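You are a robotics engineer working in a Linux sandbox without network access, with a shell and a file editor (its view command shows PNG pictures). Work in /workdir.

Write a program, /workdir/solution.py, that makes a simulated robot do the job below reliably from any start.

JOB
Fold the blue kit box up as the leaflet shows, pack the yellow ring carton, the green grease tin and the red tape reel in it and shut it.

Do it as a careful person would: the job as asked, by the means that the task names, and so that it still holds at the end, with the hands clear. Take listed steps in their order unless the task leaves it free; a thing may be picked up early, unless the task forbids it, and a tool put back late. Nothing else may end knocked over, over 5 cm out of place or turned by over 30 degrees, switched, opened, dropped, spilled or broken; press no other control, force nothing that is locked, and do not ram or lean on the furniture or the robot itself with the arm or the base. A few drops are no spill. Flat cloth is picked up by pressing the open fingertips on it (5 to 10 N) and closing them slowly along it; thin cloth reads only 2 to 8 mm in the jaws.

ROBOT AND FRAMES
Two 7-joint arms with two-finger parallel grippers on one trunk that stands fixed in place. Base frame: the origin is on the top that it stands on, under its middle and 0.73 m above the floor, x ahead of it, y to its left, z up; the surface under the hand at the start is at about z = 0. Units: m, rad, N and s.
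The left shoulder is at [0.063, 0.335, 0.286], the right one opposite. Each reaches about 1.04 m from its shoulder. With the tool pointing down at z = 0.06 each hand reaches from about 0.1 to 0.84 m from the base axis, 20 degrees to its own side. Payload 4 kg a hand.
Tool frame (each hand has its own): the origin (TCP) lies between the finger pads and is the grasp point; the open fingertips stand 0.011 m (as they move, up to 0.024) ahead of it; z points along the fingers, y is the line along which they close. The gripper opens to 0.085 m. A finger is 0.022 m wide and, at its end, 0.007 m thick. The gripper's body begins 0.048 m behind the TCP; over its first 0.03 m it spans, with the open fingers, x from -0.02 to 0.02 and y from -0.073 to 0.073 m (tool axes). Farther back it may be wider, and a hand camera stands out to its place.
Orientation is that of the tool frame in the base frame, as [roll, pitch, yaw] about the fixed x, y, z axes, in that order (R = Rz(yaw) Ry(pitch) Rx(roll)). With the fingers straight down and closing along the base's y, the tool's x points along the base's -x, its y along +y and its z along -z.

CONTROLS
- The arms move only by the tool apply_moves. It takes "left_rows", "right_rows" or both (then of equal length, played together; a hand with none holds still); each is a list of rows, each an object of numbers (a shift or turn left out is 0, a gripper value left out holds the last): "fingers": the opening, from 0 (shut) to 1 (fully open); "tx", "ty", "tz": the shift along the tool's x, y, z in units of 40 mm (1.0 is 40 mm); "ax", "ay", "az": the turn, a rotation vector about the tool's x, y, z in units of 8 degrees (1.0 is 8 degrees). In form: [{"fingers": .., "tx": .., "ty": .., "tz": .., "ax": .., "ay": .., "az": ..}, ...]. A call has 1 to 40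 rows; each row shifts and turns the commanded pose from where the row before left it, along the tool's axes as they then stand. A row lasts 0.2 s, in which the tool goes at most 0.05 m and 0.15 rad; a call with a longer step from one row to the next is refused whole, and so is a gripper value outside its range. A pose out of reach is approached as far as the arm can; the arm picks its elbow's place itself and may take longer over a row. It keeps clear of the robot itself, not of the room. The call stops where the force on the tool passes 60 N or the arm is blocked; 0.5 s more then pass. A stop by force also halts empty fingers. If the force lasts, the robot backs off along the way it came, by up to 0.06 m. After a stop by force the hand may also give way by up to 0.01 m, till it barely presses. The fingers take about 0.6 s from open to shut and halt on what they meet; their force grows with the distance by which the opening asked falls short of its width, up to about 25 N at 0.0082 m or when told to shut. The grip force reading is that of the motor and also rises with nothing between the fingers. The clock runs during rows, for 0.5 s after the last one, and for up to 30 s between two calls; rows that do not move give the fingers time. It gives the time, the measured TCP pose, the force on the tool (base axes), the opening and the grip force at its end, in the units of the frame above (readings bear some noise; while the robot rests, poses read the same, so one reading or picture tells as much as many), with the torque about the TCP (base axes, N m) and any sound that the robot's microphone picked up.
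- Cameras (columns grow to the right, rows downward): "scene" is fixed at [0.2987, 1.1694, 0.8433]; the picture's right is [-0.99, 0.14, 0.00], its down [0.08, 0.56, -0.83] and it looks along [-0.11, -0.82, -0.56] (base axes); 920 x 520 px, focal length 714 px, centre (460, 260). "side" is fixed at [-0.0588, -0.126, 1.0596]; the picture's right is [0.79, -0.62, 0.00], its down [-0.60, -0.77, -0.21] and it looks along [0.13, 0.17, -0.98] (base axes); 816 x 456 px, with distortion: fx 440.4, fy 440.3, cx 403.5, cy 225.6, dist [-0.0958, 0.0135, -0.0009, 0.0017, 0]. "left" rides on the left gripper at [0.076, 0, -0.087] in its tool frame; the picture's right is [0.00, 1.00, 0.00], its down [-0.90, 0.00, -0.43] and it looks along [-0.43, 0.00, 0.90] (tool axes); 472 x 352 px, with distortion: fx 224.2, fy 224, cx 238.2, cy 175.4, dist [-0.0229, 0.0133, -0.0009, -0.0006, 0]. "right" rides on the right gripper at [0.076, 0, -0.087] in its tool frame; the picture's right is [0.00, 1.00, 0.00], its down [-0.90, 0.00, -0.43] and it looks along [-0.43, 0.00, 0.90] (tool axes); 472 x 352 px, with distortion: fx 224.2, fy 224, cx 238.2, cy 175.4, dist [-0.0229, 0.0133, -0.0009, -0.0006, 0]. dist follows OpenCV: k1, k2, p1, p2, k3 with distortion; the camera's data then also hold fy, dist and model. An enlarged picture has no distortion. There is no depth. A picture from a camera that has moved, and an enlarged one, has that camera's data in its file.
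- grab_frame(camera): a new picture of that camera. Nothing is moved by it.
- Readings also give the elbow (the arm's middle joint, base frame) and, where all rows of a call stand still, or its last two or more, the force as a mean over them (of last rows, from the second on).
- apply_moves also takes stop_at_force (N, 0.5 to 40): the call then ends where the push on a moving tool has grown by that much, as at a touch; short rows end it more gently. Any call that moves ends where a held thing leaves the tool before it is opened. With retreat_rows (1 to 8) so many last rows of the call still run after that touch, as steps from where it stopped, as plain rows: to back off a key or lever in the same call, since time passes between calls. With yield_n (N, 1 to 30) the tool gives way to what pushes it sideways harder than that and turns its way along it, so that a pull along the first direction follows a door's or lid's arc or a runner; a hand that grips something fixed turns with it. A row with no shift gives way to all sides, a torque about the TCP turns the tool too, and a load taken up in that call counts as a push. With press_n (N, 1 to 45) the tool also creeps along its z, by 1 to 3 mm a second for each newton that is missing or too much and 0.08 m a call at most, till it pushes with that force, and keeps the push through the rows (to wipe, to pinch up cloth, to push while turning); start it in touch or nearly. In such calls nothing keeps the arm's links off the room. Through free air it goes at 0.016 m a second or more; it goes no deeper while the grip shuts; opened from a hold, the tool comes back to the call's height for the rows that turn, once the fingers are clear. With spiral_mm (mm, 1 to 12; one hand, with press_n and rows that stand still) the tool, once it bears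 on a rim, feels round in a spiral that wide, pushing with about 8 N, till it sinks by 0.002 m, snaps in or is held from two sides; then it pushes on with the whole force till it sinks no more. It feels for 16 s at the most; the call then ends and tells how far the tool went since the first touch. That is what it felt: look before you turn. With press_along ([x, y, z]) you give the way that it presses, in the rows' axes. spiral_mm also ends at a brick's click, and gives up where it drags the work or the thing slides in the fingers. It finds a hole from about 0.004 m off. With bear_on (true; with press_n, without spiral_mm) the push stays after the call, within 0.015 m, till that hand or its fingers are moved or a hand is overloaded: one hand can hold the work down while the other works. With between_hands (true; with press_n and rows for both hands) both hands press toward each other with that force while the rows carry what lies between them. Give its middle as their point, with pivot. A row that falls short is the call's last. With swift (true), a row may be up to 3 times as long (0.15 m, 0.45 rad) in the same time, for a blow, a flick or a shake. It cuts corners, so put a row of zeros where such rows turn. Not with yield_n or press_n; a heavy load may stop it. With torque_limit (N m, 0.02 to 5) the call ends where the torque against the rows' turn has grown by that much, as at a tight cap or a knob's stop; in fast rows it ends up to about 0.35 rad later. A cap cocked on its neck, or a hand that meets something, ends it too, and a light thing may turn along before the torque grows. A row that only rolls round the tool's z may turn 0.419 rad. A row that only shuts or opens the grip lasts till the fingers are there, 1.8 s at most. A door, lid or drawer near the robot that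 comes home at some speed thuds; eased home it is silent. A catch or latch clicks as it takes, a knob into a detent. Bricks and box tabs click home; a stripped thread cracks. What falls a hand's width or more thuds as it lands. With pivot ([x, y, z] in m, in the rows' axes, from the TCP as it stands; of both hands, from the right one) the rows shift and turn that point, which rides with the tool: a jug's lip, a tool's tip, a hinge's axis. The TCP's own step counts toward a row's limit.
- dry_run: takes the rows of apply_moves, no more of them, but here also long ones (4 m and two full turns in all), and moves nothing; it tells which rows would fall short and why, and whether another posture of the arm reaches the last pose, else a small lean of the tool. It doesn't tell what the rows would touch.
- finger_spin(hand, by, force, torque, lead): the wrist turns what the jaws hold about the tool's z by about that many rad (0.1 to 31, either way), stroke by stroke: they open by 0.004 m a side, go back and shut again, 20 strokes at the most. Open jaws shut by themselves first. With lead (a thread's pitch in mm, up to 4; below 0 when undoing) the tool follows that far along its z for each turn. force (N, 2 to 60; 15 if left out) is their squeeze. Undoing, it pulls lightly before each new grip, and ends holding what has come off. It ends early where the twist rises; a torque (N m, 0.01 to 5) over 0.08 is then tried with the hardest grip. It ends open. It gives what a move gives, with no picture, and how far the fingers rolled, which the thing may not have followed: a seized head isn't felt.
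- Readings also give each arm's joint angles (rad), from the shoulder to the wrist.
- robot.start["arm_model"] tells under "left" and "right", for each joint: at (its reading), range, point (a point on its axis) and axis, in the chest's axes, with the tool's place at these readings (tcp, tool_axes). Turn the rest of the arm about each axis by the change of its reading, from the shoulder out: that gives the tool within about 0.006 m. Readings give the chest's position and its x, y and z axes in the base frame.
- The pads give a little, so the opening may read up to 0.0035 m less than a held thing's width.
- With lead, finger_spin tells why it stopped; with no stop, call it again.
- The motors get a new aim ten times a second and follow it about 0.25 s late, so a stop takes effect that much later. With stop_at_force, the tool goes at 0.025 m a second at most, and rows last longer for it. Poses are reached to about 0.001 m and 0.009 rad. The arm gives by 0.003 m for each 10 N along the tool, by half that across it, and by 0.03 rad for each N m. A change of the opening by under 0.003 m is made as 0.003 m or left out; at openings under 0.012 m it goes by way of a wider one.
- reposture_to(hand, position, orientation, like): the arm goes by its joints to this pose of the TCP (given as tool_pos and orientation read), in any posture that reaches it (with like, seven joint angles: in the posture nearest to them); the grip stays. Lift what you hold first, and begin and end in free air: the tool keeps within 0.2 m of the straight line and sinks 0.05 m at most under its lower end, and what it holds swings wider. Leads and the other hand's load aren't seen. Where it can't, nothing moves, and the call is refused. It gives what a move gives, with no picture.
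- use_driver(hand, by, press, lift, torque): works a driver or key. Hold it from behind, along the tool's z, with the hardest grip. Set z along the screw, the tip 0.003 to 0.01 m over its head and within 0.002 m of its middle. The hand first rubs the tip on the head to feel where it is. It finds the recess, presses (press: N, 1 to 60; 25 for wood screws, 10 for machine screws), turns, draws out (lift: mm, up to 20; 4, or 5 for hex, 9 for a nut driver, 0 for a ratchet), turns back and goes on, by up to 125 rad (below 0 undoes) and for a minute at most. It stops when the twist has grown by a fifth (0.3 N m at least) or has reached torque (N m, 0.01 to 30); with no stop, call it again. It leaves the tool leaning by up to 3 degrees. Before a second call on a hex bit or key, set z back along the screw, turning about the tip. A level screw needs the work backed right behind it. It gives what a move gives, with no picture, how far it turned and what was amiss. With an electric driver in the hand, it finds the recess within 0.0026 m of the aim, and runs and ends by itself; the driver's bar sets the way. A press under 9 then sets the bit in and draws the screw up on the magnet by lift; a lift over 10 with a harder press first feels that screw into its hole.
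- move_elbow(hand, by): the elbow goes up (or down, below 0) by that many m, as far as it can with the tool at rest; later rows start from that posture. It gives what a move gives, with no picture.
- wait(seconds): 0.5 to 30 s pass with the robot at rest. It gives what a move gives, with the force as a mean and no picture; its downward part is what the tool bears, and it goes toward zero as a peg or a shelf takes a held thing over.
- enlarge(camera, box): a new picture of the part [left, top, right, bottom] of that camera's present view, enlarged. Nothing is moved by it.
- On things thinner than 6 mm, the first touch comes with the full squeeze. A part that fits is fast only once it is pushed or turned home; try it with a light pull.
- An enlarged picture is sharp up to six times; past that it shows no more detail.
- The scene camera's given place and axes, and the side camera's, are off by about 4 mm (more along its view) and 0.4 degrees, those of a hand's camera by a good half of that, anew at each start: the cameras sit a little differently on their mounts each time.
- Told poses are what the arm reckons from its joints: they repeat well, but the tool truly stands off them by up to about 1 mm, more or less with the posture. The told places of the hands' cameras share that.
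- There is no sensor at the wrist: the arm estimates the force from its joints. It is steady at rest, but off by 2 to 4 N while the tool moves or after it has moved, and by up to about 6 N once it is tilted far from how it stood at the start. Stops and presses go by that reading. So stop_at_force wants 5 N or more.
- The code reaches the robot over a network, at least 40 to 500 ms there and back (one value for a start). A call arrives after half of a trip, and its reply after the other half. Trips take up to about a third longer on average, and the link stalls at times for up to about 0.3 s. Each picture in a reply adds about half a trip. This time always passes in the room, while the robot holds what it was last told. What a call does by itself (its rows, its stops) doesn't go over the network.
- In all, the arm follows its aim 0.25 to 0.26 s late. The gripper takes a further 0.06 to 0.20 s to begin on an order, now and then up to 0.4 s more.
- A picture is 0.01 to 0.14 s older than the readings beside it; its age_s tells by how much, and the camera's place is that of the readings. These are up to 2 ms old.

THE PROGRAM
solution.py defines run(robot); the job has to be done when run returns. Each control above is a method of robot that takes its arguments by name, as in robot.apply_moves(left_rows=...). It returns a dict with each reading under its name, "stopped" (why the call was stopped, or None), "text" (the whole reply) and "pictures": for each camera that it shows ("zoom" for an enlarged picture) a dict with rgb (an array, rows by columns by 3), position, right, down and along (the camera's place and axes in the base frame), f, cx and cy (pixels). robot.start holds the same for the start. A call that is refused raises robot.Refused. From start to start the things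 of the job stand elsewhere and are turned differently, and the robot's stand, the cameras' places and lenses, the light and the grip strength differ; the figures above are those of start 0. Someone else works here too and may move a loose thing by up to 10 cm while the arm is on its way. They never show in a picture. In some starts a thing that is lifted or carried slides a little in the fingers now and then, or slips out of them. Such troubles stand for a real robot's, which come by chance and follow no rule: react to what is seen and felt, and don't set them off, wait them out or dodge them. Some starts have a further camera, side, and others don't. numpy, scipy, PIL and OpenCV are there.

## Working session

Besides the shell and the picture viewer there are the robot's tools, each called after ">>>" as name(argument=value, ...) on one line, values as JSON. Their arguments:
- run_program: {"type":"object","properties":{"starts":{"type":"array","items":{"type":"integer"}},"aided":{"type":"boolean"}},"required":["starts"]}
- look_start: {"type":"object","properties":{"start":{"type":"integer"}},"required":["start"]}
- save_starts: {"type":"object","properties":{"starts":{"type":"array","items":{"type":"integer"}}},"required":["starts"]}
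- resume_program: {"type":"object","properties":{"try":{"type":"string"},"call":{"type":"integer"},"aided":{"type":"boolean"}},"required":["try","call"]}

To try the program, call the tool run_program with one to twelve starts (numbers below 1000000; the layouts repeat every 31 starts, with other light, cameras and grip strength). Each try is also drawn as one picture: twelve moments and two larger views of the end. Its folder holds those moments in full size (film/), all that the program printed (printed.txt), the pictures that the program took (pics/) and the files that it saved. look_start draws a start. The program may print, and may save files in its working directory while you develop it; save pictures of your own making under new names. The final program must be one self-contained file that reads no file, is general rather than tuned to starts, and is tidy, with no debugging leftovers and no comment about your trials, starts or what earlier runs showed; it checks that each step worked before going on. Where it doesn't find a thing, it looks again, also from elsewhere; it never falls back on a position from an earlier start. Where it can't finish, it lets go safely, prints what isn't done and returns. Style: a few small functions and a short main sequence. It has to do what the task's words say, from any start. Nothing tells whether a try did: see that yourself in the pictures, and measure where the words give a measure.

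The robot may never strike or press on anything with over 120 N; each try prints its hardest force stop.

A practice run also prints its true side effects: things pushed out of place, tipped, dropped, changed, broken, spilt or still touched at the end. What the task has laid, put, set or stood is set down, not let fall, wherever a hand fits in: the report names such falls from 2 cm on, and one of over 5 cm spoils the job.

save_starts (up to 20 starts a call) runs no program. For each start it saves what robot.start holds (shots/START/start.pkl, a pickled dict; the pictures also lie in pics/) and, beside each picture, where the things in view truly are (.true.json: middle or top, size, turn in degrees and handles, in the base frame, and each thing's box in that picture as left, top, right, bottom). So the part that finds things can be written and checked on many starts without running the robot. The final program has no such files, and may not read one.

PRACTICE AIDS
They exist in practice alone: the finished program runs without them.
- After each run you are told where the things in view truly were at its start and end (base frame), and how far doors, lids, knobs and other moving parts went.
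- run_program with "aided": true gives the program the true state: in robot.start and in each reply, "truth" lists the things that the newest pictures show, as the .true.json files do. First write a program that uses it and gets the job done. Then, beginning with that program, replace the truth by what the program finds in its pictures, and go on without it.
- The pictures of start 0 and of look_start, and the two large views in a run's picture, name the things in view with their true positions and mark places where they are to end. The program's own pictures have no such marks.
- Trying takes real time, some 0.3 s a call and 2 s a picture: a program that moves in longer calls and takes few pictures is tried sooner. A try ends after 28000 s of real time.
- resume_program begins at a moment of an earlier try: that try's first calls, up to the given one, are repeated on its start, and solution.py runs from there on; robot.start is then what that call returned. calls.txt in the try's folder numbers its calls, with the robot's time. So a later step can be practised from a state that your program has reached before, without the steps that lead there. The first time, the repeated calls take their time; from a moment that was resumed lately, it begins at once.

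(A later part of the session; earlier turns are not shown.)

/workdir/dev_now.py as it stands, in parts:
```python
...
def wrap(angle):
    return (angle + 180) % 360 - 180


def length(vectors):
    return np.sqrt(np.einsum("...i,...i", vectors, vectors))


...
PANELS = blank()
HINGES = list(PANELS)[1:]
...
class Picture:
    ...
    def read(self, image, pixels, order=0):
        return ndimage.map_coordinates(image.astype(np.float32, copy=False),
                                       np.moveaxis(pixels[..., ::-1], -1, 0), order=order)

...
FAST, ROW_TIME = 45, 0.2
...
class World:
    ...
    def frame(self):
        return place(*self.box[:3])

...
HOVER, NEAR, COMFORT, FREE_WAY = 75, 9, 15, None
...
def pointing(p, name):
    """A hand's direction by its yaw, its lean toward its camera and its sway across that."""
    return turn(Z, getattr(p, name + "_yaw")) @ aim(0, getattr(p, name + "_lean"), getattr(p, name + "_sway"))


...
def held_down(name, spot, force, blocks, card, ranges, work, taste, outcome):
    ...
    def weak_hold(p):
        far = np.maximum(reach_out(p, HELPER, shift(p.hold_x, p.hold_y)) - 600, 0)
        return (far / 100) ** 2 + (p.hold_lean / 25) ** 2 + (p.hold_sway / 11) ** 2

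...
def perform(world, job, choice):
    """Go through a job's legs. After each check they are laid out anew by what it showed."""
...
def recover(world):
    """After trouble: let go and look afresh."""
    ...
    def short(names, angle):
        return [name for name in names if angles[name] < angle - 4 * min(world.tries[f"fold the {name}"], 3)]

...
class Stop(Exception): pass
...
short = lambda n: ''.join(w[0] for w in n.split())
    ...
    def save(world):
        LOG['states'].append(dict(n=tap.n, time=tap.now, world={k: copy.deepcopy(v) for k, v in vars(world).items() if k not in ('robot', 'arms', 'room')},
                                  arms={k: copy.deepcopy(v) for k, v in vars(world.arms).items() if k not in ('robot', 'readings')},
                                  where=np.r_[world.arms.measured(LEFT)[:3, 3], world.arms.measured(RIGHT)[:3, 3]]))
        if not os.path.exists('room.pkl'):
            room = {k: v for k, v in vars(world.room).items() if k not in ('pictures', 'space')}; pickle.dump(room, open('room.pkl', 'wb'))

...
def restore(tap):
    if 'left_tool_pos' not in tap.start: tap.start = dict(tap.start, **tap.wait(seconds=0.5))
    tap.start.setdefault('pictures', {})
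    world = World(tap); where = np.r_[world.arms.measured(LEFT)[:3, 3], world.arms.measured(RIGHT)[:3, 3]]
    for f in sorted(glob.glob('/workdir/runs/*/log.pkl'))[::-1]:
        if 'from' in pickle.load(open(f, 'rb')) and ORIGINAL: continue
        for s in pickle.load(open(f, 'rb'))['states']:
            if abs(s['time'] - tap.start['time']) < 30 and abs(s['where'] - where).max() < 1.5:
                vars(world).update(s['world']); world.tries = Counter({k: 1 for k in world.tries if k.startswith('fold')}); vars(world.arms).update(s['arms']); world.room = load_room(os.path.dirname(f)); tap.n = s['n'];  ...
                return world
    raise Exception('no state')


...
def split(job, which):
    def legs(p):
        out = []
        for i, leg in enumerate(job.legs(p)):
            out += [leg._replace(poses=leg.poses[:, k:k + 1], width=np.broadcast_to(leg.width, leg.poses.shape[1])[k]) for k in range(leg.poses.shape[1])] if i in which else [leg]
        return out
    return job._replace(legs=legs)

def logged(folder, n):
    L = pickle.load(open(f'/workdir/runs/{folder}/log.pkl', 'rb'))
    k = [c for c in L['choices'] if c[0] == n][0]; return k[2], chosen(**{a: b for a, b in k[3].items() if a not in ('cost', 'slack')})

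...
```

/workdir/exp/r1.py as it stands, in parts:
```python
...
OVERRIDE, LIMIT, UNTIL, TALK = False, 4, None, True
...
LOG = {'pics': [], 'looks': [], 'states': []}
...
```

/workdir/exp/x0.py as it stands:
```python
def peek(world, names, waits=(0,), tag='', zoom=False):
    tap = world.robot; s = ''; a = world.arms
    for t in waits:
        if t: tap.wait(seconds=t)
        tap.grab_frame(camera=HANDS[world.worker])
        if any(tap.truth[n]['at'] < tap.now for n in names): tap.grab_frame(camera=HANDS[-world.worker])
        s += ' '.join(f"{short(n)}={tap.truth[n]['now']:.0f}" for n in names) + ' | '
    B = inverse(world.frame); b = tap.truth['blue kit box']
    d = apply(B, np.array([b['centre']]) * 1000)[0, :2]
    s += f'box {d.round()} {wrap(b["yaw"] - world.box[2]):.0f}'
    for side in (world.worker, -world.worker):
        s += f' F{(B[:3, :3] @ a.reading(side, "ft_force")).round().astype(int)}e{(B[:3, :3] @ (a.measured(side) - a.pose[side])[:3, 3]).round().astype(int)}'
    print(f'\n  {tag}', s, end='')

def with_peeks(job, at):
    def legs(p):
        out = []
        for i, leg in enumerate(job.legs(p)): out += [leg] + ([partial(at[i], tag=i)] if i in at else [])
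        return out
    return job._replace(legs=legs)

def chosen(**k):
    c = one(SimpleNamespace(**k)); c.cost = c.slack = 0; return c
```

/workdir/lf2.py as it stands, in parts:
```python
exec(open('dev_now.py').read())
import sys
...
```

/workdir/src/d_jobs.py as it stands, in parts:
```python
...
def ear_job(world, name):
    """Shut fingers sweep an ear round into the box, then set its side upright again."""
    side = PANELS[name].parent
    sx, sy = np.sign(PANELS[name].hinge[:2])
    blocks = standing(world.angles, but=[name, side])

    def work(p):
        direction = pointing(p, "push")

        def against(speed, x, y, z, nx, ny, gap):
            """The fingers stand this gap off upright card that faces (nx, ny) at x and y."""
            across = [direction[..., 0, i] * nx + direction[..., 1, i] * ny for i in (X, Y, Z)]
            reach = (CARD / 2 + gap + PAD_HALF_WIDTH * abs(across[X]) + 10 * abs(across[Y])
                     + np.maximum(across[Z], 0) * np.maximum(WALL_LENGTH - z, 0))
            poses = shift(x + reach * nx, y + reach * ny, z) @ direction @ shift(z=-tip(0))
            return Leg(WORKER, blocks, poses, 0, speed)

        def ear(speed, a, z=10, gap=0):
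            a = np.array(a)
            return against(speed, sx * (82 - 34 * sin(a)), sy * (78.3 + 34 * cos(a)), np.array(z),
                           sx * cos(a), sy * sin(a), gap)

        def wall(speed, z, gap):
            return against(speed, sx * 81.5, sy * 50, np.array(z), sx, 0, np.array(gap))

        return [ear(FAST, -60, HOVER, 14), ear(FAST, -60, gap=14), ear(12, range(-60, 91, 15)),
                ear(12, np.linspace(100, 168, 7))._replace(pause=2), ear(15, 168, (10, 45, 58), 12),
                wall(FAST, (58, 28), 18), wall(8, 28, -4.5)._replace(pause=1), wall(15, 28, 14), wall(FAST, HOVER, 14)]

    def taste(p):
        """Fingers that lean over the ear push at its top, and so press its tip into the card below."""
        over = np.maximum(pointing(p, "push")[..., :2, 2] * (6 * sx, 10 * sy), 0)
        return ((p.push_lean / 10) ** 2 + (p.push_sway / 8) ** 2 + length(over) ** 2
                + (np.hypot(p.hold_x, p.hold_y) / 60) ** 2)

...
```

>>> resume_program(try="130_start238", call=79, aided=true)

```text
start 238: the program ran to its end; ended at 210 s after 44 calls; force stops 0; side effects: none; picture: runs/131_start238/film.png
truly, at the start (base frame, m): blue kit box middle [0.183, -0.056, 0.002], turned 155.0 degrees; yellow ring carton middle [0.081, 0.204, 0.009], turned 135.0 degrees; blue kit box inside top [0.183, -0.058, 0.003], turned 155.0 degrees; green grease tin middle [0.228, -0.435, 0.009], turned -145.0 degrees; red tape reel middle [0.251, -0.334, 0.009], turned 126.0 degrees; leaflet middle [0.45, -0.182, 0.133], turned -101.0 degrees; blue kit box left front ear middle [0.318, -0.005, 0.002], turned to 0.0 degrees (shut 90.0, open 0.0); blue kit box left side middle [0.275, -0.098, 0.002], turned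 to 0.0 degrees (shut 90.0, open 0.0); blue kit box left back ear middle [0.233, -0.189, 0.002], turned to 0.0 degrees (shut 90.0, open 0.0); blue kit box front wall middle [0.226, 0.036, 0.002], turned to -0.0 degrees (shut 90.0, open 0.0); blue kit box wall top middle [0.235, 0.057, 0.002], turned to 0.0 degrees (shut 90.0, open 0.0); blue kit box inner wall middle [0.244, 0.077, 0.002], turned to 0.0 degrees (shut 90.0, open 0.0); blue kit box back wall middle [0.141, -0.148, 0.002], turned to -0.0 degrees (shut 90.0, open 0.0); blue kit box left lid wing middle [0.183, -0.276, 0.002], turned to 0.0 degrees (shut 90.0, open 0.0)
truly, at the end (base frame, m): blue kit box middle [0.253, 0.039, 0.002], turned 170.0 degrees; yellow ring carton middle [0.081, 0.204, 0.009], turned 135.0 degrees; blue kit box inside top [0.253, 0.038, 0.003], turned 170.0 degrees; green grease tin middle [0.228, -0.435, 0.009], turned -145.0 degrees; red tape reel middle [0.251, -0.334, 0.009], turned 126.0 degrees; blue kit box left front ear middle [0.323, 0.106, 0.021], turned to 89.3 degrees (shut 90.0, open 0.0); blue kit box right side middle [0.17, 0.055, 0.021], turned to 83.0 degrees (shut 90.0, open 0.0); blue kit box right front ear middle [0.208, 0.125, 0.024], turned to 94.0 degrees (shut 90.0, open 0.0); blue kit box left side middle [0.333, 0.025, 0.021], turned to 90.7 degrees (shut 90.0, open 0.0); blue kit box front wall middle [0.271, 0.139, 0.002], turned to 0.0 degrees (shut 90.0, open 0.0); blue kit box wall top middle [0.275, 0.162, 0.002], turned to 0.6 degrees (shut 90.0, open 0.0); blue kit box inner wall middle [0.279, 0.184, 0.002], turned to -0.0 degrees (shut 90.0, open 0.0); blue kit box right back ear middle [0.139, -0.036, 0.019], turned to -41.0 degrees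 (shut 90.0, open 0.0); blue kit box left back ear middle [0.33, -0.071, 0.021], turned to -41.9 degrees (shut 90.0, open 0.0); blue kit box back wall middle [0.235, -0.06, 0.002], turned to 0.0 degrees (shut 90.0, open 0.0); blue kit box lid middle [0.217, -0.155, 0.002], turned to -0.0 degrees (shut 90.0, open 0.0)
truly, parts that move: blue kit box left front ear turns from 90 (shut) to 0 (open) degrees: 0 at the start, -41.9 to 89.3 on the way, 89.3 at the end; blue kit box left side turns from 90 (shut) to 0 (open) degrees: 0 at the start, 0 to 148.6 on the way, 90.7 at the end; blue kit box left back ear turns from 90 (shut) to 0 (open) degrees: 0 at the start, -41.9 to 0.1 on the way, -41.9 at the end; blue kit box front wall turns from 90 (shut) to 0 (open) degrees: -0 at the start, -0 to 0.2 on the way, 0 at the end; blue kit box wall top turns from 90 (shut) to 0 (open) degrees: 0 at the start, 0 to 0.6 on the way, 0.6 at the end; blue kit box inner wall turns from 90 (shut) to 0 (open) degrees: 0 at the start, 0 to 0 on the way, -0 at the end; blue kit box back wall turns from 90 (shut) to 0 (open) degrees: -0 at the start, -0 to 0.4 on the way, 0 at the end; blue kit box left lid wing turns from 90 (shut) to 0 (open) degrees: 0 at the start, 0 to 0 on the way, 0 at the end
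[79] rfe R0/0
  3  F[0 1 1]e[1 0 1]o0el11 F[1 1 0]e[1 0 0]o0el15 box [250.  42.] 169 ['rfe-41', 'rs90'] []
  push -1 F[ 1 -1  9]e[-0.   0.1  3.9] F[ 3 -3 25]e[-0.1  0.   9.6] F[ 4 -3 28]e[-0.1  0.  11.1]
  5  F[-2  0 -1]e[1 0 0]o0el12 F[ 4 -2 28]e[ 0  0 11]o0el20 box [250.  42.] 169 ['rfe-41', 'rs90'] []
  6  F[-1 -3 -1]e[ 0 -1  2]o0el1 F[-4  6 24]e[-7  4 11]o0el21 box [256.  37.] 169 ['rfe76', 'rs92'] []
  7  F[-1 -1  1]e[0 0 1]o0el2 F[-3  5 24]e[-7  4 11]o0el21 box [256.  37.] 169 ['rfe168', 'rs81'] []
  8  F[-2  0 -1]e[1 0 1]o0el2 F[-3  5 24]e[-7  3 11]o0el21 box [256.  37.] 169 ['rfe94', 'rs81'] []
  9  F[0 0 0]e[1 0 1]o0el9 F[-3  5 24]e[-6  3 11]o0el21 box [256.  37.] 169 ['rfe94', 'rs81'] []
  10  F[ 1 -1  1]e[1 0 1]o0el5 F[-3  5 24]e[-6  3 11]o0el21 box [255.  37.] 169 ['rfe94', 'rs83'] []
  11  F[ 0 -1  2]e[0 0 1]o0el8 F[-3  5 24]e[-6  3 11]o0el21 box [255.  38.] 169 ['rfe94', 'rs83'] []
  12  F[ 0  2 -2]e[0 0 1]o0el5 F[-3  4 25]e[-6  3 11]o0el21 box [255.  38.] 169 ['rfe94', 'rs83'] []
  13  F[ 0  2 -2]e[0 0 1]o0el5 F[1 0 0]e[0 0 0]o0el15 box [253.  39.] 170 ['rfe94', 'rs83'] []
  14  F[ 0  2 -2]e[0 0 1]o0el5 F[1 1 0]e[0 1 0]o0el9 box [253.  39.] 170 ['rfe94', 'rs83'] []>94,83   end 210s cpu 2
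```

```bash
cd /workdir && cat mont.py | head -20; python - <<'E'
from PIL import Image
import glob
f='runs/130_start238/pics/'
names=['026_scene','117_scene']
ims=[Image.open(f+n+'.png').convert('RGB') for n in names]
small=[Image.open(p).convert('RGB') for p in sorted(glob.glob(f+'*.png')) if 113<int(p.split('/')[-1][:3])<150 and 'scene' not in p][:8]
m=Image.new('RGB',(1888,520+704))
for i,a in enumerate(ims): m.paste(a,(920*i,0))
for i,a in enumerate(small): m.paste(a,(472*(i%4),520+352*(i//4)))
m.save('m.png')
E
```

```text
import sys,glob
from PIL import Image,ImageDraw
# usage: mont.py out cols width files...
out,cols,w=sys.argv[1],int(sys.argv[2]),int(sys.argv[3]); fs=sys.argv[4:]
ims=[Image.open(f).convert('RGB') for f in fs]
h=max(int(i.height*w/i.width) for i in ims)
W=Image.new('RGB',(cols*w,h*((len(ims)+cols-1)//cols)))
for k,(i,f) in enumerate(zip(ims,fs)):
    i=i.resize((w,int(i.height*w/i.width)),Image.LANCZOS); ImageDraw.Draw(i).text((3,3),f.split('/')[-1][:-4],fill=(255,255,0)); W.paste(i,((k%cols)*w,(k//cols)*h))
W.save(out)
```

View /workdir/m.png

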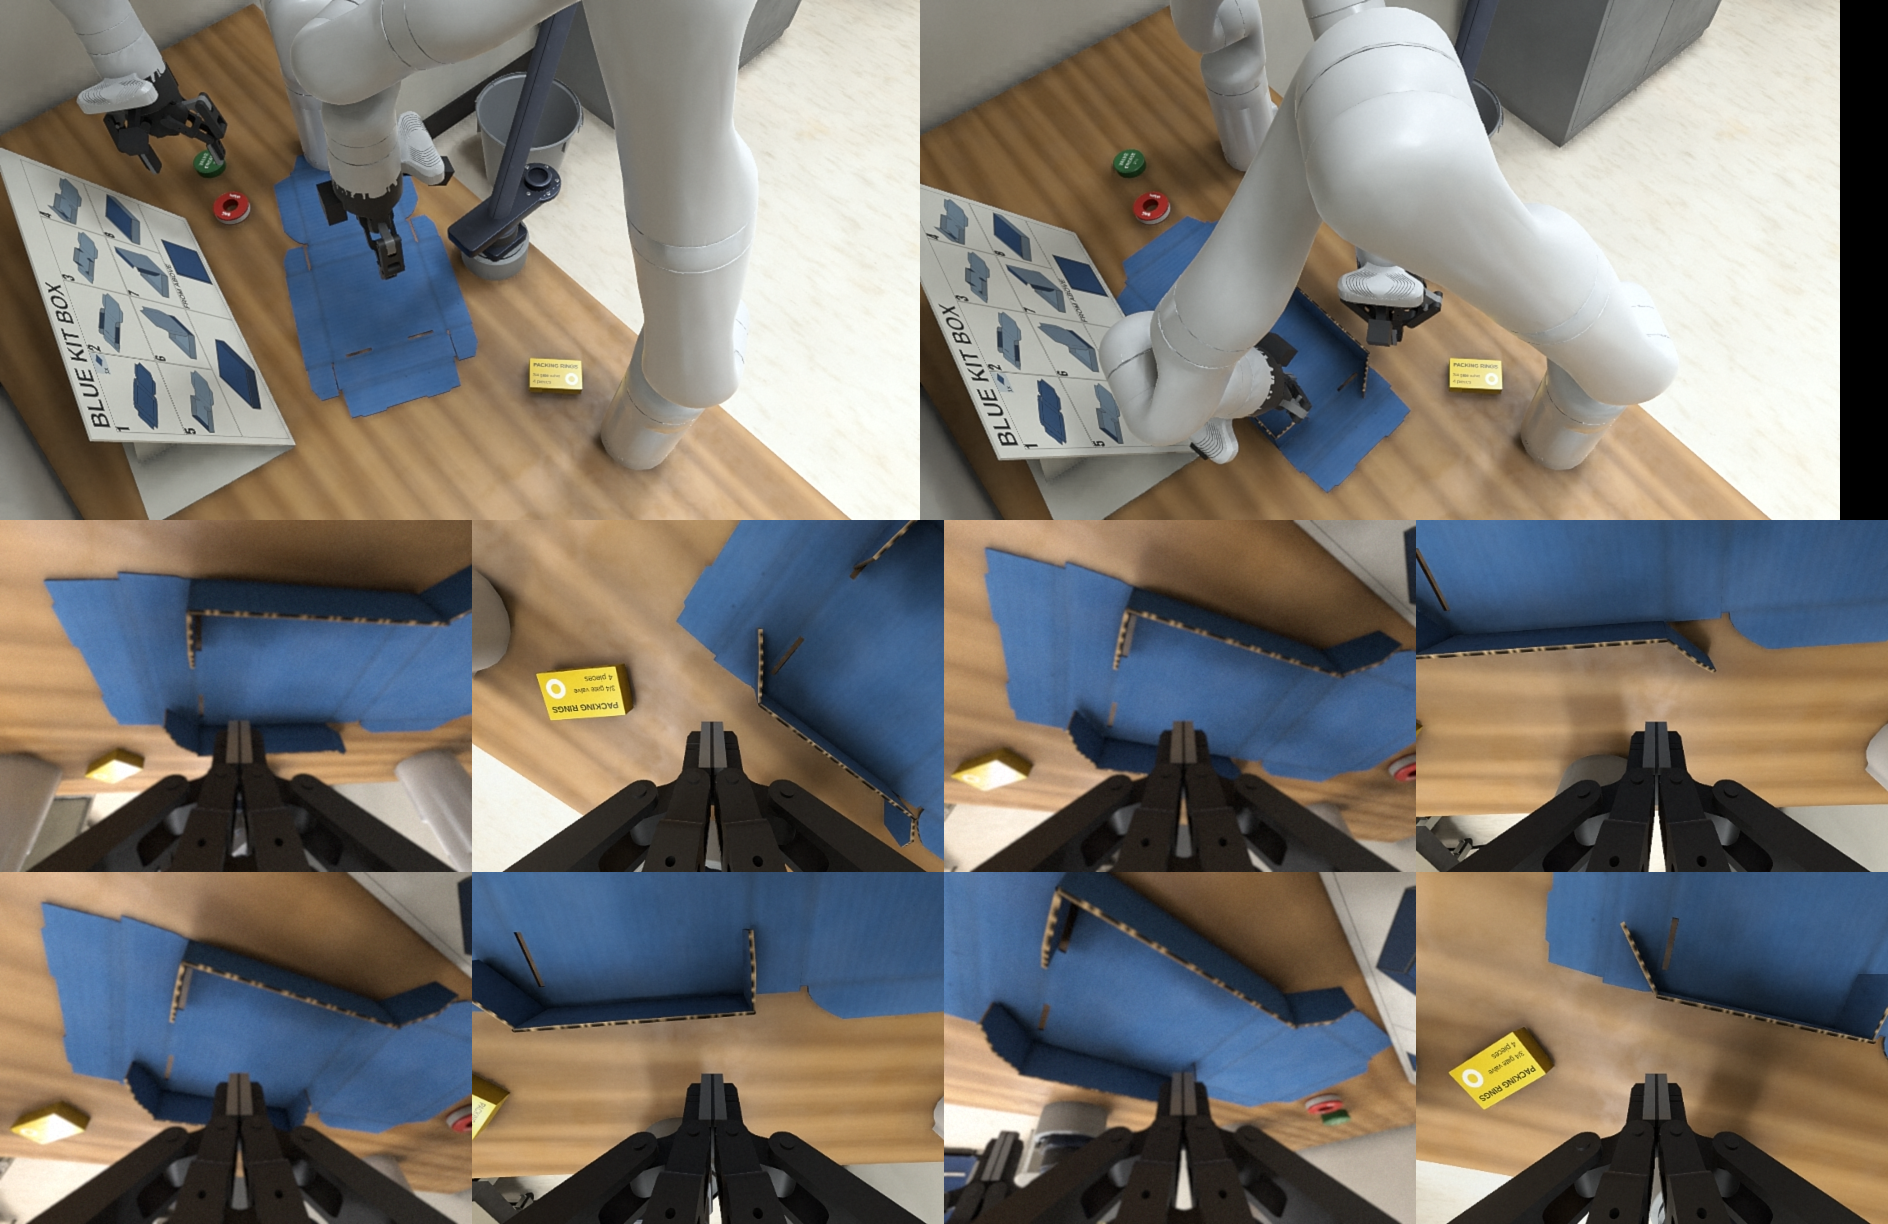

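```bash
cd /workdir && cat > ear1.py <<'E'
exec(open('dev_now.py').read())
rows=[]
for f in sorted(glob.glob('runs/*/log.pkl')):
    try: n=int(f.split('/')[1].split('_')[0])
    except: continue
    if n<110: continue
    L=pickle.load(open(f,'rb'))
    if 'from' in L or 'choices' not in L: continue
    ch=L['choices']
    for k,(i,t,name,v,box) in enumerate(ch):
        if not name.endswith('ear') or 'push_yaw' not in v: continue
        ear=name[9:]; t1=ch[k+1][1] if k+1<len(ch) else 1e9
        looks=[l for l in L['looks'] if l['kind']=='box' and t<=L['pics'][l['pics'][0]]['time']<=t1 and 0 in l['fresh']]
        if len(looks)<2: continue
        a,b=looks[0]['true'],looks[-1]['true']
        sx,sy=np.sign(PANELS[ear].hinge[:2]); d=pointing(SimpleNamespace(**v),'push')[:2,2]*(sx,sy)
        rows.append((length(a[:2]-b[:2]),abs(wrap(a[2]-b[2])),*np.degrees(np.arcsin(d)),a[3+HINGES.index(PANELS[ear].parent)],a[3+HINGES.index(ear)],b[3+HINGES.index(ear)],v['hold_lean'],v['hold_sway'],f.split('/')[1],i,short(ear)))
rows.sort(reverse=True)
print(len(rows))
for r in rows[:25]: print(' '.join(f'{x:6.1f}' if not isinstance(x,(str,int)) else str(x) for x in r))
A=np.array([r[:9] for r in rows])
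for j,nm in ((2,'over x'),(3,'over y'),(4,'side')):
    print(nm,[(lo,int(m.sum()),round(float((A[m,0]>2).mean()),2)) for lo,hi in (zip((-30,-5,-2,0,2,4,6),(-5,-2,0,2,4,6,30)) if j<4 else zip((0,86,88,90,92),(86,88,90,92,200))) for m in [(A[:,j]>=lo)&(A[:,j]<hi)] if m.any()])
E
python ear1.py
```

```text
279
  47.4    8.0    2.7   15.6   89.7  -41.1   22.6   18.3    0.1 117_start165 159 lbe
  26.8   14.0   -3.3    9.7   89.8  -41.3   52.0   23.8    4.9 130_start238 79 rfe
  22.1   16.0   -4.1    7.4   90.0  -41.4   52.2   18.6   -0.3 110_start118 91 rfe
   5.0    0.0   -3.4   12.2   89.6  -41.4   93.9   16.7   -4.4 117_start155 97 rfe
   4.5    2.0  -14.0    5.5   90.8  -41.9   82.1   22.6    5.8 127_start229 111 rfe
   4.5    1.0   17.0    3.5   89.6  -40.7   93.8   22.3   -7.5 125_start188 106 rfe
   4.5    1.0  -18.4   15.7   92.5  -43.5   90.1   14.0   -0.9 123_start178 134 rfe
   3.6    0.0   -7.5    9.8   90.8  -41.9   83.9   23.5   -0.5 125_start185 107 rbe
   3.6    0.0  -17.7    7.7   90.8  -41.7   85.6  -19.6   11.0 117_start160 133 rfe
   3.2    1.0   -0.4    0.2   90.5  -41.9   89.9    6.8    2.4 123_start175 70 lfe
   3.2    0.0   -6.9   -1.3   90.8  -41.8   85.4  -26.4   -7.8 130_start243 189 lfe
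   3.2    0.0  -21.0   12.4   91.7  -42.0   88.3   15.0    2.7 130_start240 117 rfe
   3.0    2.0   -1.5   -0.8   90.5  -41.9   87.8  -13.2    3.1 125_start185 81 rfe
   3.0    1.0   11.1    7.1   89.6  -40.8   92.6   28.1  -11.8 125_start181 122 lbe
   3.0    1.0    1.8  -14.2   90.1  -41.3   89.1   13.1    3.5 127_start233 125 rbe
   3.0    1.0   -0.1   -1.7   90.6  -45.9   89.6  -18.2    2.9 117_start160 101 rbe
   3.0    1.0   -4.0    2.2   90.4  -41.3   84.2   28.7   -7.6 123_start172 91 rbe
   3.0    1.0   -0.2    1.1   91.6  -42.0   88.8  -20.8   -6.4 130_start237 65 lfe
   2.8    0.0    0.3   -0.7   90.1  -41.7   90.2   27.0    0.1 130_start229 82 rbe
   2.8    0.0   -2.4   -1.5   91.6  -42.1   88.5  -18.3   -0.9 117_start156 93 rbe
   2.2    2.0    5.3    1.7   88.6  -39.6   93.4   19.8   -4.3 123_start169 98 lbe
   2.2    2.0   -1.1   -2.9   91.5  -42.1   89.8   18.6   -0.9 130_start240 73 rbe
   2.2    1.0    4.6   -8.1   89.0  -39.8   93.2  -27.8   -0.3 130_start237 93 rfe
   2.2    1.0    0.6   -0.9   91.3  -42.0   88.9   15.8    1.9 125_start206 70 lfe
   2.2    1.0   -0.2   -0.2   88.9  -39.4   93.6  -29.8    1.4 125_start206 96 rfe
over x [(-30, 72, 0.19), (-5, 49, 0.2), (-2, 49, 0.27), (0, 39, 0.21), (2, 16, 0.12), (4, 15, 0.13), (6, 39, 0.1)]
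over y [(-30, 39, 0.23), (-5, 48, 0.12), (-2, 69, 0.19), (0, 51, 0.1), (2, 25, 0.12), (4, 9, 0.33), (6, 38, 0.37)]
side [(0, 11, 0.0), (86, 20, 0.05), (88, 125, 0.14), (90, 115, 0.28), (92, 8, 0.25)]
```

```bash
cd /workdir && python - <<'E'
import sys; sys.path.insert(0,'/workdir'); from ed import sub
sub('d_jobs.py','''    side = PANELS[name].parent
    sx, sy''','''    side, failures = PANELS[name].parent, world.tries[f"fold the {name}"]
    sx, sy''')
sub('d_jobs.py','''        return [ear(FAST, -60, HOVER, 14), ear(FAST, -60, gap=14), ear(12, range(-60, 91, 15)),
''','''        return [ear(FAST, -60, HOVER, 14), ear(FAST, -60, gap=14),
                ear(12, range(-60, 91, 15))._replace(force_limit=min(15 + 8 * failures, 40)),
''')
sub('d_jobs.py','''* (6 * sx, 10 * sy), 0)
''','''* (6 * sx, 22 * sy), 0) * (1 + min(failures, 2))
''')
E
cat > exp/z7.py <<'E'
ORIGINAL = True; UNTIL = 'fold the front wall'
work0 = work
def work(world):
    name, c = logged(*LOG['from']); c.frame = world.frame[None, None]
    world.tries[name] = 0
    try: perform(world, ear_job(world, name[9:]), c)
    except Trouble as e: print(str(e)[:200]); recover(world)
    work0(world)
E
./mk2 exp/r1.py exp/z7.py
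```

```text
(no output)
```

>>> resume_program(try="130_start238", call=79, aided=true)

```text
start 238: the program crashed; ended at 175 s after 0 calls; force stops 0; side effects: none; picture: runs/132_start238/film.png
truly, at the start (base frame, m): blue kit box middle [0.183, -0.056, 0.002], turned 155.0 degrees; yellow ring carton middle [0.081, 0.204, 0.009], turned 135.0 degrees; blue kit box inside top [0.183, -0.058, 0.003], turned 155.0 degrees; green grease tin middle [0.228, -0.435, 0.009], turned -145.0 degrees; red tape reel middle [0.251, -0.334, 0.009], turned 126.0 degrees; leaflet middle [0.45, -0.182, 0.133], turned -101.0 degrees; blue kit box left front ear middle [0.318, -0.005, 0.002], turned to 0.0 degrees (shut 90.0, open 0.0); blue kit box left side middle [0.275, -0.098, 0.002], turned to 0.0 degrees (shut 90.0, open 0.0); blue kit box left back ear middle [0.233, -0.189, 0.002], turned to 0.0 degrees (shut 90.0, open 0.0); blue kit box front wall middle [0.226, 0.036, 0.002], turned to -0.0 degrees (shut 90.0, open 0.0); blue kit box wall top middle [0.235, 0.057, 0.002], turned to 0.0 degrees (shut 90.0, open 0.0); blue kit box inner wall middle [0.244, 0.077, 0.002], turned to 0.0 degrees (shut 90.0, open 0.0); blue kit box back wall middle [0.141, -0.148, 0.002], turned to -0.0 degrees (shut 90.0, open 0.0); blue kit box left lid wing middle [0.183, -0.276, 0.002], turned to 0.0 degrees (shut 90.0, open 0.0)
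truly, at the end (base frame, m): blue kit box middle [0.25, 0.042, 0.002], turned 169.0 degrees; yellow ring carton middle [0.081, 0.204, 0.009], turned 135.0 degrees; blue kit box inside top [0.249, 0.04, 0.003], turned 169.0 degrees; green grease tin middle [0.228, -0.435, 0.009], turned -145.0 degrees; red tape reel middle [0.251, -0.334, 0.009], turned 126.0 degrees; blue kit box left front ear middle [0.32, 0.109, 0.021], turned to 89.3 degrees (shut 90.0, open 0.0); blue kit box left side middle [0.329, 0.027, 0.021], turned to 90.8 degrees (shut 90.0, open 0.0); blue kit box back wall middle [0.231, -0.057, 0.002], turned to 0.1 degrees (shut 90.0, open 0.0); blue kit box right side middle [0.169, 0.057, 0.021], turned to 89.8 degrees (shut 90.0, open 0.0); blue kit box left back ear middle [0.326, -0.069, 0.021], turned to -41.9 degrees (shut 90.0, open 0.0); blue kit box right back ear middle [0.137, -0.033, 0.021], turned to -41.3 degrees (shut 90.0, open 0.0); blue kit box front wall middle [0.268, 0.142, 0.002], turned to 0.2 degrees (shut 90.0, open 0.0); blue kit box wall top middle [0.273, 0.164, 0.002], turned to -0.0 degrees (shut 90.0, open 0.0); blue kit box inner wall middle [0.277, 0.186, 0.002], turned to -0.0 degrees (shut 90.0, open 0.0); blue kit box lid middle [0.213, -0.152, 0.002], turned to -0.1 degrees (shut 90.0, open 0.0); blue kit box right front ear middle [0.172, 0.155, 0.021], turned to -41.3 degrees (shut 90.0, open 0.0)
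truly, parts that move: blue kit box left front ear turns from 90 (shut) to 0 (open) degrees: 0 at the start, 0 to 89.3 on the way, 89.3 at the end; blue kit box left side turns from 90 (shut) to 0 (open) degrees: 0 at the start, 0 to 90.8 on the way, 90.8 at the end; blue kit box left back ear turns from 90 (shut) to 0 (open) degrees: 0 at the start, -41.9 to 0 on the way, -41.9 at the end; blue kit box front wall turns from 90 (shut) to 0 (open) degrees: -0 at the start, -0 to 0.2 on the way, 0.2 at the end; blue kit box wall top turns from 90 (shut) to 0 (open) degrees: 0 at the start, 0 to 0 on the way, -0 at the end; blue kit box inner wall turns from 90 (shut) to 0 (open) degrees: 0 at the start, 0 to 0 on the way, -0 at the end; blue kit box back wall turns from 90 (shut) to 0 (open) degrees: -0 at the start, -0 to 0.1 on the way, 0.1 at the end; blue kit box left lid wing turns from 90 (shut) to 0 (open) degrees: 0 at the start, 0 to 0 on the way, 0 at the end
end 174s cpu 1
Traceback (most recent call last):
  File "solution.py", line 2270, in run
    try: run0(tap)
         ~~~~^^^^^
  File "solution.py", line 2089, in run
    work(world)
    ~~~~^^^^^^^
  File "solution.py", line 2276, in work
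    name, c = logged(*LOG['from']); c.frame = world.frame[None, None]
              ^^^^^^
NameError: name 'logged' is not defined
```

```bash
cd /workdir && ./mk2 exp/r1.py exp/x0.py exp/x6.py exp/z7.py
```

```text
(no output)
```

>>> resume_program(try="130_start238", call=79, aided=true)

```text
start 238: the program ran to its end; ended at 344 s after 88 calls; force stops 0; side effects: none; picture: runs/133_start238/film.png
truly, at the start (base frame, m): blue kit box middle [0.183, -0.056, 0.002], turned 155.0 degrees; yellow ring carton middle [0.081, 0.204, 0.009], turned 135.0 degrees; blue kit box inside top [0.183, -0.058, 0.003], turned 155.0 degrees; green grease tin middle [0.228, -0.435, 0.009], turned -145.0 degrees; red tape reel middle [0.251, -0.334, 0.009], turned 126.0 degrees; leaflet middle [0.45, -0.182, 0.133], turned -101.0 degrees; blue kit box left front ear middle [0.318, -0.005, 0.002], turned to 0.0 degrees (shut 90.0, open 0.0); blue kit box left side middle [0.275, -0.098, 0.002], turned to 0.0 degrees (shut 90.0, open 0.0); blue kit box left back ear middle [0.233, -0.189, 0.002], turned to 0.0 degrees (shut 90.0, open 0.0); blue kit box front wall middle [0.226, 0.036, 0.002], turned to -0.0 degrees (shut 90.0, open 0.0); blue kit box wall top middle [0.235, 0.057, 0.002], turned to 0.0 degrees (shut 90.0, open 0.0); blue kit box inner wall middle [0.244, 0.077, 0.002], turned to 0.0 degrees (shut 90.0, open 0.0); blue kit box back wall middle [0.141, -0.148, 0.002], turned to -0.0 degrees (shut 90.0, open 0.0); blue kit box left lid wing middle [0.183, -0.276, 0.002], turned to 0.0 degrees (shut 90.0, open 0.0)
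truly, at the end (base frame, m): blue kit box middle [0.263, 0.095, 0.002], turned 131.0 degrees; yellow ring carton middle [0.081, 0.204, 0.009], turned 135.0 degrees; blue kit box inside top [0.262, 0.093, 0.003], turned 131.0 degrees; green grease tin middle [0.228, -0.435, 0.009], turned -145.0 degrees; red tape reel middle [0.251, -0.334, 0.009], turned 126.0 degrees; blue kit box right back ear middle [0.165, 0.088, 0.021], turned to 88.7 degrees (shut 90.0, open 0.0); blue kit box right side middle [0.21, 0.156, 0.021], turned to 90.1 degrees (shut 90.0, open 0.0); blue kit box left back ear middle [0.242, -0.001, 0.02], turned to 89.0 degrees (shut 90.0, open 0.0); blue kit box back wall middle [0.186, 0.029, 0.002], turned to 0.0 degrees (shut 90.0, open 0.0); blue kit box left side middle [0.316, 0.033, 0.021], turned to 91.0 degrees (shut 90.0, open 0.0); blue kit box right front ear middle [0.286, 0.189, 0.021], turned to 88.5 degrees (shut 90.0, open 0.0); leaflet middle [0.45, -0.182, 0.133], turned -101.0 degrees; blue kit box left front ear middle [0.36, 0.102, 0.021], turned to 89.1 degrees (shut 90.0, open 0.0); blue kit box front wall middle [0.34, 0.16, 0.002], turned to 0.4 degrees (shut 90.0, open 0.0); blue kit box lid middle [0.113, -0.034, 0.002], turned to -0.0 degrees (shut 90.0, open 0.0); blue kit box wall top middle [0.358, 0.175, 0.002], turned to 0.6 degrees (shut 90.0, open 0.0)
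truly, parts that move: blue kit box left front ear turns from 90 (shut) to 0 (open) degrees: 0 at the start, 0 to 89.3 on the way, 89.1 at the end; blue kit box left side turns from 90 (shut) to 0 (open) degrees: 0 at the start, 0 to 91.1 on the way, 91 at the end; blue kit box left back ear turns from 90 (shut) to 0 (open) degrees: 0 at the start, -41.9 to 89 on the way, 89 at the end; blue kit box front wall turns from 90 (shut) to 0 (open) degrees: -0 at the start, -0 to 0.4 on the way, 0.4 at the end; blue kit box wall top turns from 90 (shut) to 0 (open) degrees: 0 at the start, 0 to 0.7 on the way, 0.6 at the end; blue kit box inner wall turns from 90 (shut) to 0 (open) degrees: 0 at the start, 0 to 0 on the way, -0 at the end; blue kit box back wall turns from 90 (shut) to 0 (open) degrees: -0 at the start, -0.2 to 0.2 on the way, 0 at the end; blue kit box left lid wing turns from 90 (shut) to 0 (open) degrees: 0 at the start, 0 to 0 on the way, 0 at the end
[79] rfe R0/0 <91 perform6 l[301,68,29]F[0,-1,2] r[210,159,35]F[2,0,0]> stopped in row 12 (right hand): the force on the tool changed by as much as was asked; the commanded pose now lies on the row's line, as far along as the tool got
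 ! rs 51/90,rfe -43/6;[104] rbe R11/1>89,90   [120] rfe L17/1>89,90   [135] move R2/13 [144] lbe R4/13>89,91  >89,91   STOP before fold the front wall [0, 0, 0, 0, 0, 0, 92, 90, 89, 0, 90, 89, 88, 0]
end 343s cpu 20
```

```bash
cd /workdir && cat src/[a-e]_*.py > solution.py && cp solution.py final_v2.py && rm -rf src_bak11 && cp -r src src_bak11 && awk 'length>120' solution.py; python -c "import ast;ast.parse(open('solution.py').read())"; grep -n -i "open(\|pickle\|truth\|debug\|start [0-9]" solution.py; wc -l solution.py; ls runs | sed 's/.*start//' | sort -n | uniq | tail -5
```

```text
2094 solution.py
243
244
245
246
247
```

>>> run_program(starts=[267,268,269,270,271,272,273,274,275,276,277,278])

```text
start 267: the program ran to its end; ended at 744 s after 369 calls; force stops 0; side effects: wing adapter was pushed out of place; picture: runs/134_start267/film.png
truly, at the start (base frame, m): blue kit box middle [0.081, -0.159, 0.002], turned -173.0 degrees; yellow ring carton middle [0.082, 0.14, 0.009], turned 101.0 degrees; blue kit box inside top [0.081, -0.16, 0.003], turned -173.0 degrees; green grease tin middle [0.24, -0.564, 0.009], turned -24.0 degrees; red tape reel middle [0.09, -0.592, 0.009], turned -161.0 degrees; leaflet middle [0.458, -0.293, 0.133], turned -87.0 degrees
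truly, at the end (base frame, m): blue kit box middle [0.356, 0.258, 0.002], turned 168.0 degrees; blue kit box inside top [0.356, 0.257, 0.003], turned 168.0 degrees; green grease tin middle [0.39, 0.268, 0.012], turned -97.0 degrees; red tape reel middle [0.326, 0.285, 0.012], turned -125.0 degrees; leaflet middle [0.458, -0.293, 0.133], turned -87.0 degrees; blue kit box wall top middle [0.372, 0.335, 0.04], turned to 94.8 degrees (shut 90.0, open 0.0); blue kit box lid flap middle [0.371, 0.327, 0.026], turned to 86.0 degrees (shut 90.0, open 0.0); blue kit box front wall middle [0.373, 0.339, 0.021], turned to 89.3 degrees (shut 90.0, open 0.0); blue kit box lid middle [0.354, 0.252, 0.041], turned to 93.2 degrees (shut 90.0, open 0.0); blue kit box inner wall middle [0.372, 0.332, 0.021], turned to 84.1 degrees (shut 90.0, open 0.0); blue kit box right front ear middle [0.316, 0.347, 0.021], turned to 89.5 degrees (shut 90.0, open 0.0); blue kit box left front ear middle [0.428, 0.323, 0.021], turned to 89.5 degrees (shut 90.0, open 0.0); white wheel adapter middle [0.276, 0.458, 0.03], turned -14.0 degrees; blue kit box right lid wing middle [0.28, 0.27, 0.026], turned to 91.0 degrees (shut 90.0, open 0.0); blue kit box left lid wing middle [0.429, 0.238, 0.026], turned to 96.4 degrees (shut 90.0, open 0.0); blue kit box right side middle [0.276, 0.275, 0.021], turned to 89.9 degrees (shut 90.0, open 0.0)
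truly, parts that move: blue kit box lid flap turns from 90 (shut) to 0 (open) degrees: 0 at the start, 0 to 99.8 on the way, 86 at the end; blue kit box lid turns from 90 (shut) to 0 (open) degrees: 0 at the start, -0.5 to 93.2 on the way, 93.2 at the end; blue kit box left lid wing turns from 90 (shut) to 0 (open) degrees: 0 at the start, 0 to 166.6 on the way, 96.4 at the end; blue kit box right lid wing turns from 90 (shut) to 0 (open) degrees: 0 at the start, 0 to 159.5 on the way, 91 at the end; blue kit box left side turns from 90 (shut) to 0 (open) degrees: 0 at the start, 0 to 146.8 on the way, 90.7 at the end; blue kit box left back ear turns from 90 (shut) to 0 (open) degrees: 0 at the start, -41.3 to 92.3 on the way, 89.3 at the end; blue kit box left front ear turns from 90 (shut) to 0 (open) degrees: 0 at the start, -41.3 to 91.1 on the way, 89.5 at the end; blue kit box back wall turns from 90 (shut) to 0 (open) degrees: -0 at the start, -0.2 to 90.7 on the way, 86.7 at the end
The box is folded, packed and shut.

start 268: the program ran to its end; ended at 931 s after 418 calls; force stops 0; side effects: none; picture: runs/134_start268/film.png
truly, at the start (base frame, m): blue kit box middle [0.339, -0.378, 0.002], turned 38.0 degrees; yellow ring carton middle [0.025, -0.197, 0.009], turned 168.0 degrees; blue kit box inside top [0.338, -0.377, 0.003], turned 38.0 degrees; green grease tin middle [0.485, -0.674, 0.009], turned 107.0 degrees; red tape reel middle [0.651, -0.416, 0.009], turned 98.0 degrees; blue kit box inner wall middle [0.43, -0.493, 0.002], turned to 0.0 degrees (shut 90.0, open 0.0); blue kit box wall top middle [0.416, -0.475, 0.002], turned to 0.0 degrees (shut 90.0, open 0.0); leaflet middle [0.508, -0.1, 0.133], turned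 -42.0 degrees; blue kit box front wall middle [0.402, -0.458, 0.002], turned to -0.0 degrees (shut 90.0, open 0.0); blue kit box left front ear middle [0.324, -0.521, 0.002], turned to 0.0 degrees (shut 90.0, open 0.0); blue kit box right front ear middle [0.482, -0.396, 0.002], turned to 0.0 degrees (shut 90.0, open 0.0); blue kit box right lid wing middle [0.288, -0.164, 0.002], turned to 0.0 degrees (shut 90.0, open 0.0); blue kit box left side middle [0.26, -0.441, 0.002], turned to 0.0 degrees (shut 90.0, open 0.0); blue kit box right side middle [0.419, -0.315, 0.002], turned to 0.0 degrees (shut 90.0, open 0.0); blue kit box right back ear middle [0.356, -0.237, 0.002], turned to 0.0 degrees (shut 90.0, open 0.0); blue kit box lid middle [0.217, -0.223, 0.002], turned to 0.0 degrees (shut 90.0, open 0.0)
truly, at the end (base frame, m): blue kit box middle [0.44, -0.405, 0.002], turned 46.0 degrees; yellow ring carton middle [0.41, -0.388, 0.012], turned 46.0 degrees; blue kit box inside top [0.438, -0.404, 0.003], turned 46.0 degrees; green grease tin middle [0.442, -0.438, 0.012], turned 119.0 degrees; red tape reel middle [0.483, -0.388, 0.012], turned -93.0 degrees; blue kit box left lid wing middle [0.383, -0.458, 0.026], turned to 89.8 degrees (shut 90.0, open 0.0); blue kit box left side middle [0.384, -0.464, 0.021], turned to 91.5 degrees (shut 90.0, open 0.0); blue kit box lid middle [0.435, -0.4, 0.041], turned to 93.0 degrees (shut 90.0, open 0.0); blue kit box left front ear middle [0.457, -0.5, 0.02], turned to 89.5 degrees (shut 90.0, open 0.0); blue kit box wall top middle [0.496, -0.46, 0.04], turned to 94.8 degrees (shut 90.0, open 0.0); blue kit box lid flap middle [0.49, -0.454, 0.026], turned to 86.1 degrees (shut 90.0, open 0.0); blue kit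 box inner wall middle [0.494, -0.457, 0.021], turned to 84.2 degrees (shut 90.0, open 0.0); blue kit box front wall middle [0.499, -0.462, 0.021], turned to 89.3 degrees (shut 90.0, open 0.0); blue kit box back wall middle [0.38, -0.348, 0.021], turned to 86.7 degrees (shut 90.0, open 0.0); blue kit box right lid wing middle [0.49, -0.346, 0.026], turned to 89.9 degrees (shut 90.0, open 0.0); blue kit box right front ear middle [0.536, -0.418, 0.021], turned to 89.5 degrees (shut 90.0, open 0.0)
truly, parts that move: blue kit box inner wall turns from 90 (shut) to 0 (open) degrees: 0 at the start, 0 to 101.1 on the way, 84.2 at the end; blue kit box wall top turns from 90 (shut) to 0 (open) degrees: 0 at the start, 0 to 95.1 on the way, 94.8 at the end; blue kit box front wall turns from 90 (shut) to 0 (open) degrees: -0 at the start, -0 to 90.8 on the way, 89.3 at the end; blue kit box left front ear turns from 90 (shut) to 0 (open) degrees: 0 at the start, -41.6 to 93.2 on the way, 89.5 at the end; blue kit box right front ear turns from 90 (shut) to 0 (open) degrees: 0 at the start, -40.1 to 95.3 on the way, 89.5 at the end; blue kit box right lid wing turns from 90 (shut) to 0 (open) degrees: 0 at the start, 0 to 149.4 on the way, 89.9 at the end; blue kit box left side turns from 90 (shut) to 0 (open) degrees: 0 at the start, 0 to 147.2 on the way, 91.5 at the end; blue kit box right side turns from 90 (shut) to 0 (open) degrees: 0 at the start, 0 to 144.3 on the way, 89.7 at the end
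Trouble: the edge has slipped off the pad
The box is folded, packed and shut.

start 269: the program ran to its end; ended at 806 s after 391 calls; force stops 0; side effects: none; picture: runs/134_start269/film.png
truly, at the start (base frame, m): blue kit box middle [0.183, -0.056, 0.002], turned 155.0 degrees; yellow ring carton middle [0.081, 0.204, 0.009], turned 135.0 degrees; blue kit box inside top [0.183, -0.058, 0.003], turned 155.0 degrees; green grease tin middle [0.228, -0.435, 0.009], turned -145.0 degrees; red tape reel middle [0.251, -0.334, 0.009], turned 126.0 degrees; leaflet middle [0.45, -0.182, 0.133], turned -101.0 degrees; blue kit box left front ear middle [0.318, -0.005, 0.002], turned to 0.0 degrees (shut 90.0, open 0.0); blue kit box left side middle [0.275, -0.098, 0.002], turned to 0.0 degrees (shut 90.0, open 0.0); blue kit box front wall middle [0.226, 0.036, 0.002], turned to -0.0 degrees (shut 90.0, open 0.0); blue kit box wall top middle [0.235, 0.057, 0.002], turned to 0.0 degrees (shut 90.0, open 0.0); blue kit box inner wall middle [0.244, 0.077, 0.002], turned to 0.0 degrees (shut 90.0, open 0.0); blue kit box left back ear middle [0.233, -0.189, 0.002], turned to 0.0 degrees (shut 90.0, open 0.0); blue kit box back wall middle [0.141, -0.148, 0.002], turned to -0.0 degrees (shut 90.0, open 0.0); blue kit box right front ear middle [0.134, 0.079, 0.002], turned to 0.0 degrees (shut 90.0, open 0.0); blue kit box right side middle [0.091, -0.014, 0.002], turned to 0.0 degrees (shut 90.0, open 0.0); blue kit box left lid wing middle [0.183, -0.276, 0.002], turned to 0.0 degrees (shut 90.0, open 0.0)
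truly, at the end (base frame, m): blue kit box middle [0.392, 0.28, 0.002], turned 145.0 degrees; yellow ring carton middle [0.369, 0.249, 0.012], turned 145.0 degrees; blue kit box inside top [0.391, 0.279, 0.003], turned 145.0 degrees; green grease tin middle [0.438, 0.285, 0.012], turned 84.0 degrees; red tape reel middle [0.385, 0.32, 0.012], turned -89.0 degrees; white wheel adapter middle [0.295, 0.5, 0.03], turned -20.0 degrees; blue kit box wall top middle [0.437, 0.344, 0.04], turned to 94.7 degrees (shut 90.0, open 0.0); blue kit box right front ear middle [0.391, 0.377, 0.021], turned to 89.5 degrees (shut 90.0, open 0.0); blue kit box lid flap middle [0.433, 0.337, 0.026], turned to 86.0 degrees (shut 90.0, open 0.0); blue kit box front wall middle [0.439, 0.347, 0.021], turned to 89.3 degrees (shut 90.0, open 0.0); blue kit box inner wall middle [0.435, 0.341, 0.021], turned to 84.3 degrees (shut 90.0, open 0.0); blue kit box right lid wing middle [0.328, 0.32, 0.026], turned to 96.9 degrees (shut 90.0, open 0.0); blue kit box right side middle [0.325, 0.327, 0.021], turned to 89.7 degrees (shut 90.0, open 0.0); blue kit box lid middle [0.388, 0.274, 0.041], turned to 93.1 degrees (shut 90.0, open 0.0); leaflet middle [0.45, -0.182, 0.133], turned -101.0 degrees; leaflet middle [0.514, 0.78, 0.133], turned -90.0 degrees
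truly, parts that move: blue kit box left front ear turns from 90 (shut) to 0 (open) degrees: 0 at the start, -62.8 to 90.2 on the way, 89.5 at the end; blue kit box left side turns from 90 (shut) to 0 (open) degrees: 0 at the start, 0 to 157 on the way, 89.7 at the end; blue kit box front wall turns from 90 (shut) to 0 (open) degrees: -0 at the start, -0 to 90.7 on the way, 89.3 at the end; blue kit box wall top turns from 90 (shut) to 0 (open) degrees: 0 at the start, 0 to 94.9 on the way, 94.7 at the end; blue kit box inner wall turns from 90 (shut) to 0 (open) degrees: 0 at the start, 0 to 101.1 on the way, 84.3 at the end; blue kit box left back ear turns from 90 (shut) to 0 (open) degrees: 0 at the start, -62.8 to 90.7 on the way, 89.2 at the end; blue kit box back wall turns from 90 (shut) to 0 (open) degrees: -0 at the start, -0.2 to 90.7 on the way, 86.8 at the end; blue kit box right front ear turns from 90 (shut) to 0 (open) degrees: 0 at the start, -40 to 90.1 on the way, 89.5 at the end
The box is folded, packed and shut.

start 270: the program ran to its end; ended at 707 s after 346 calls; force stops 0; side effects: none; picture: runs/134_start270/film.png
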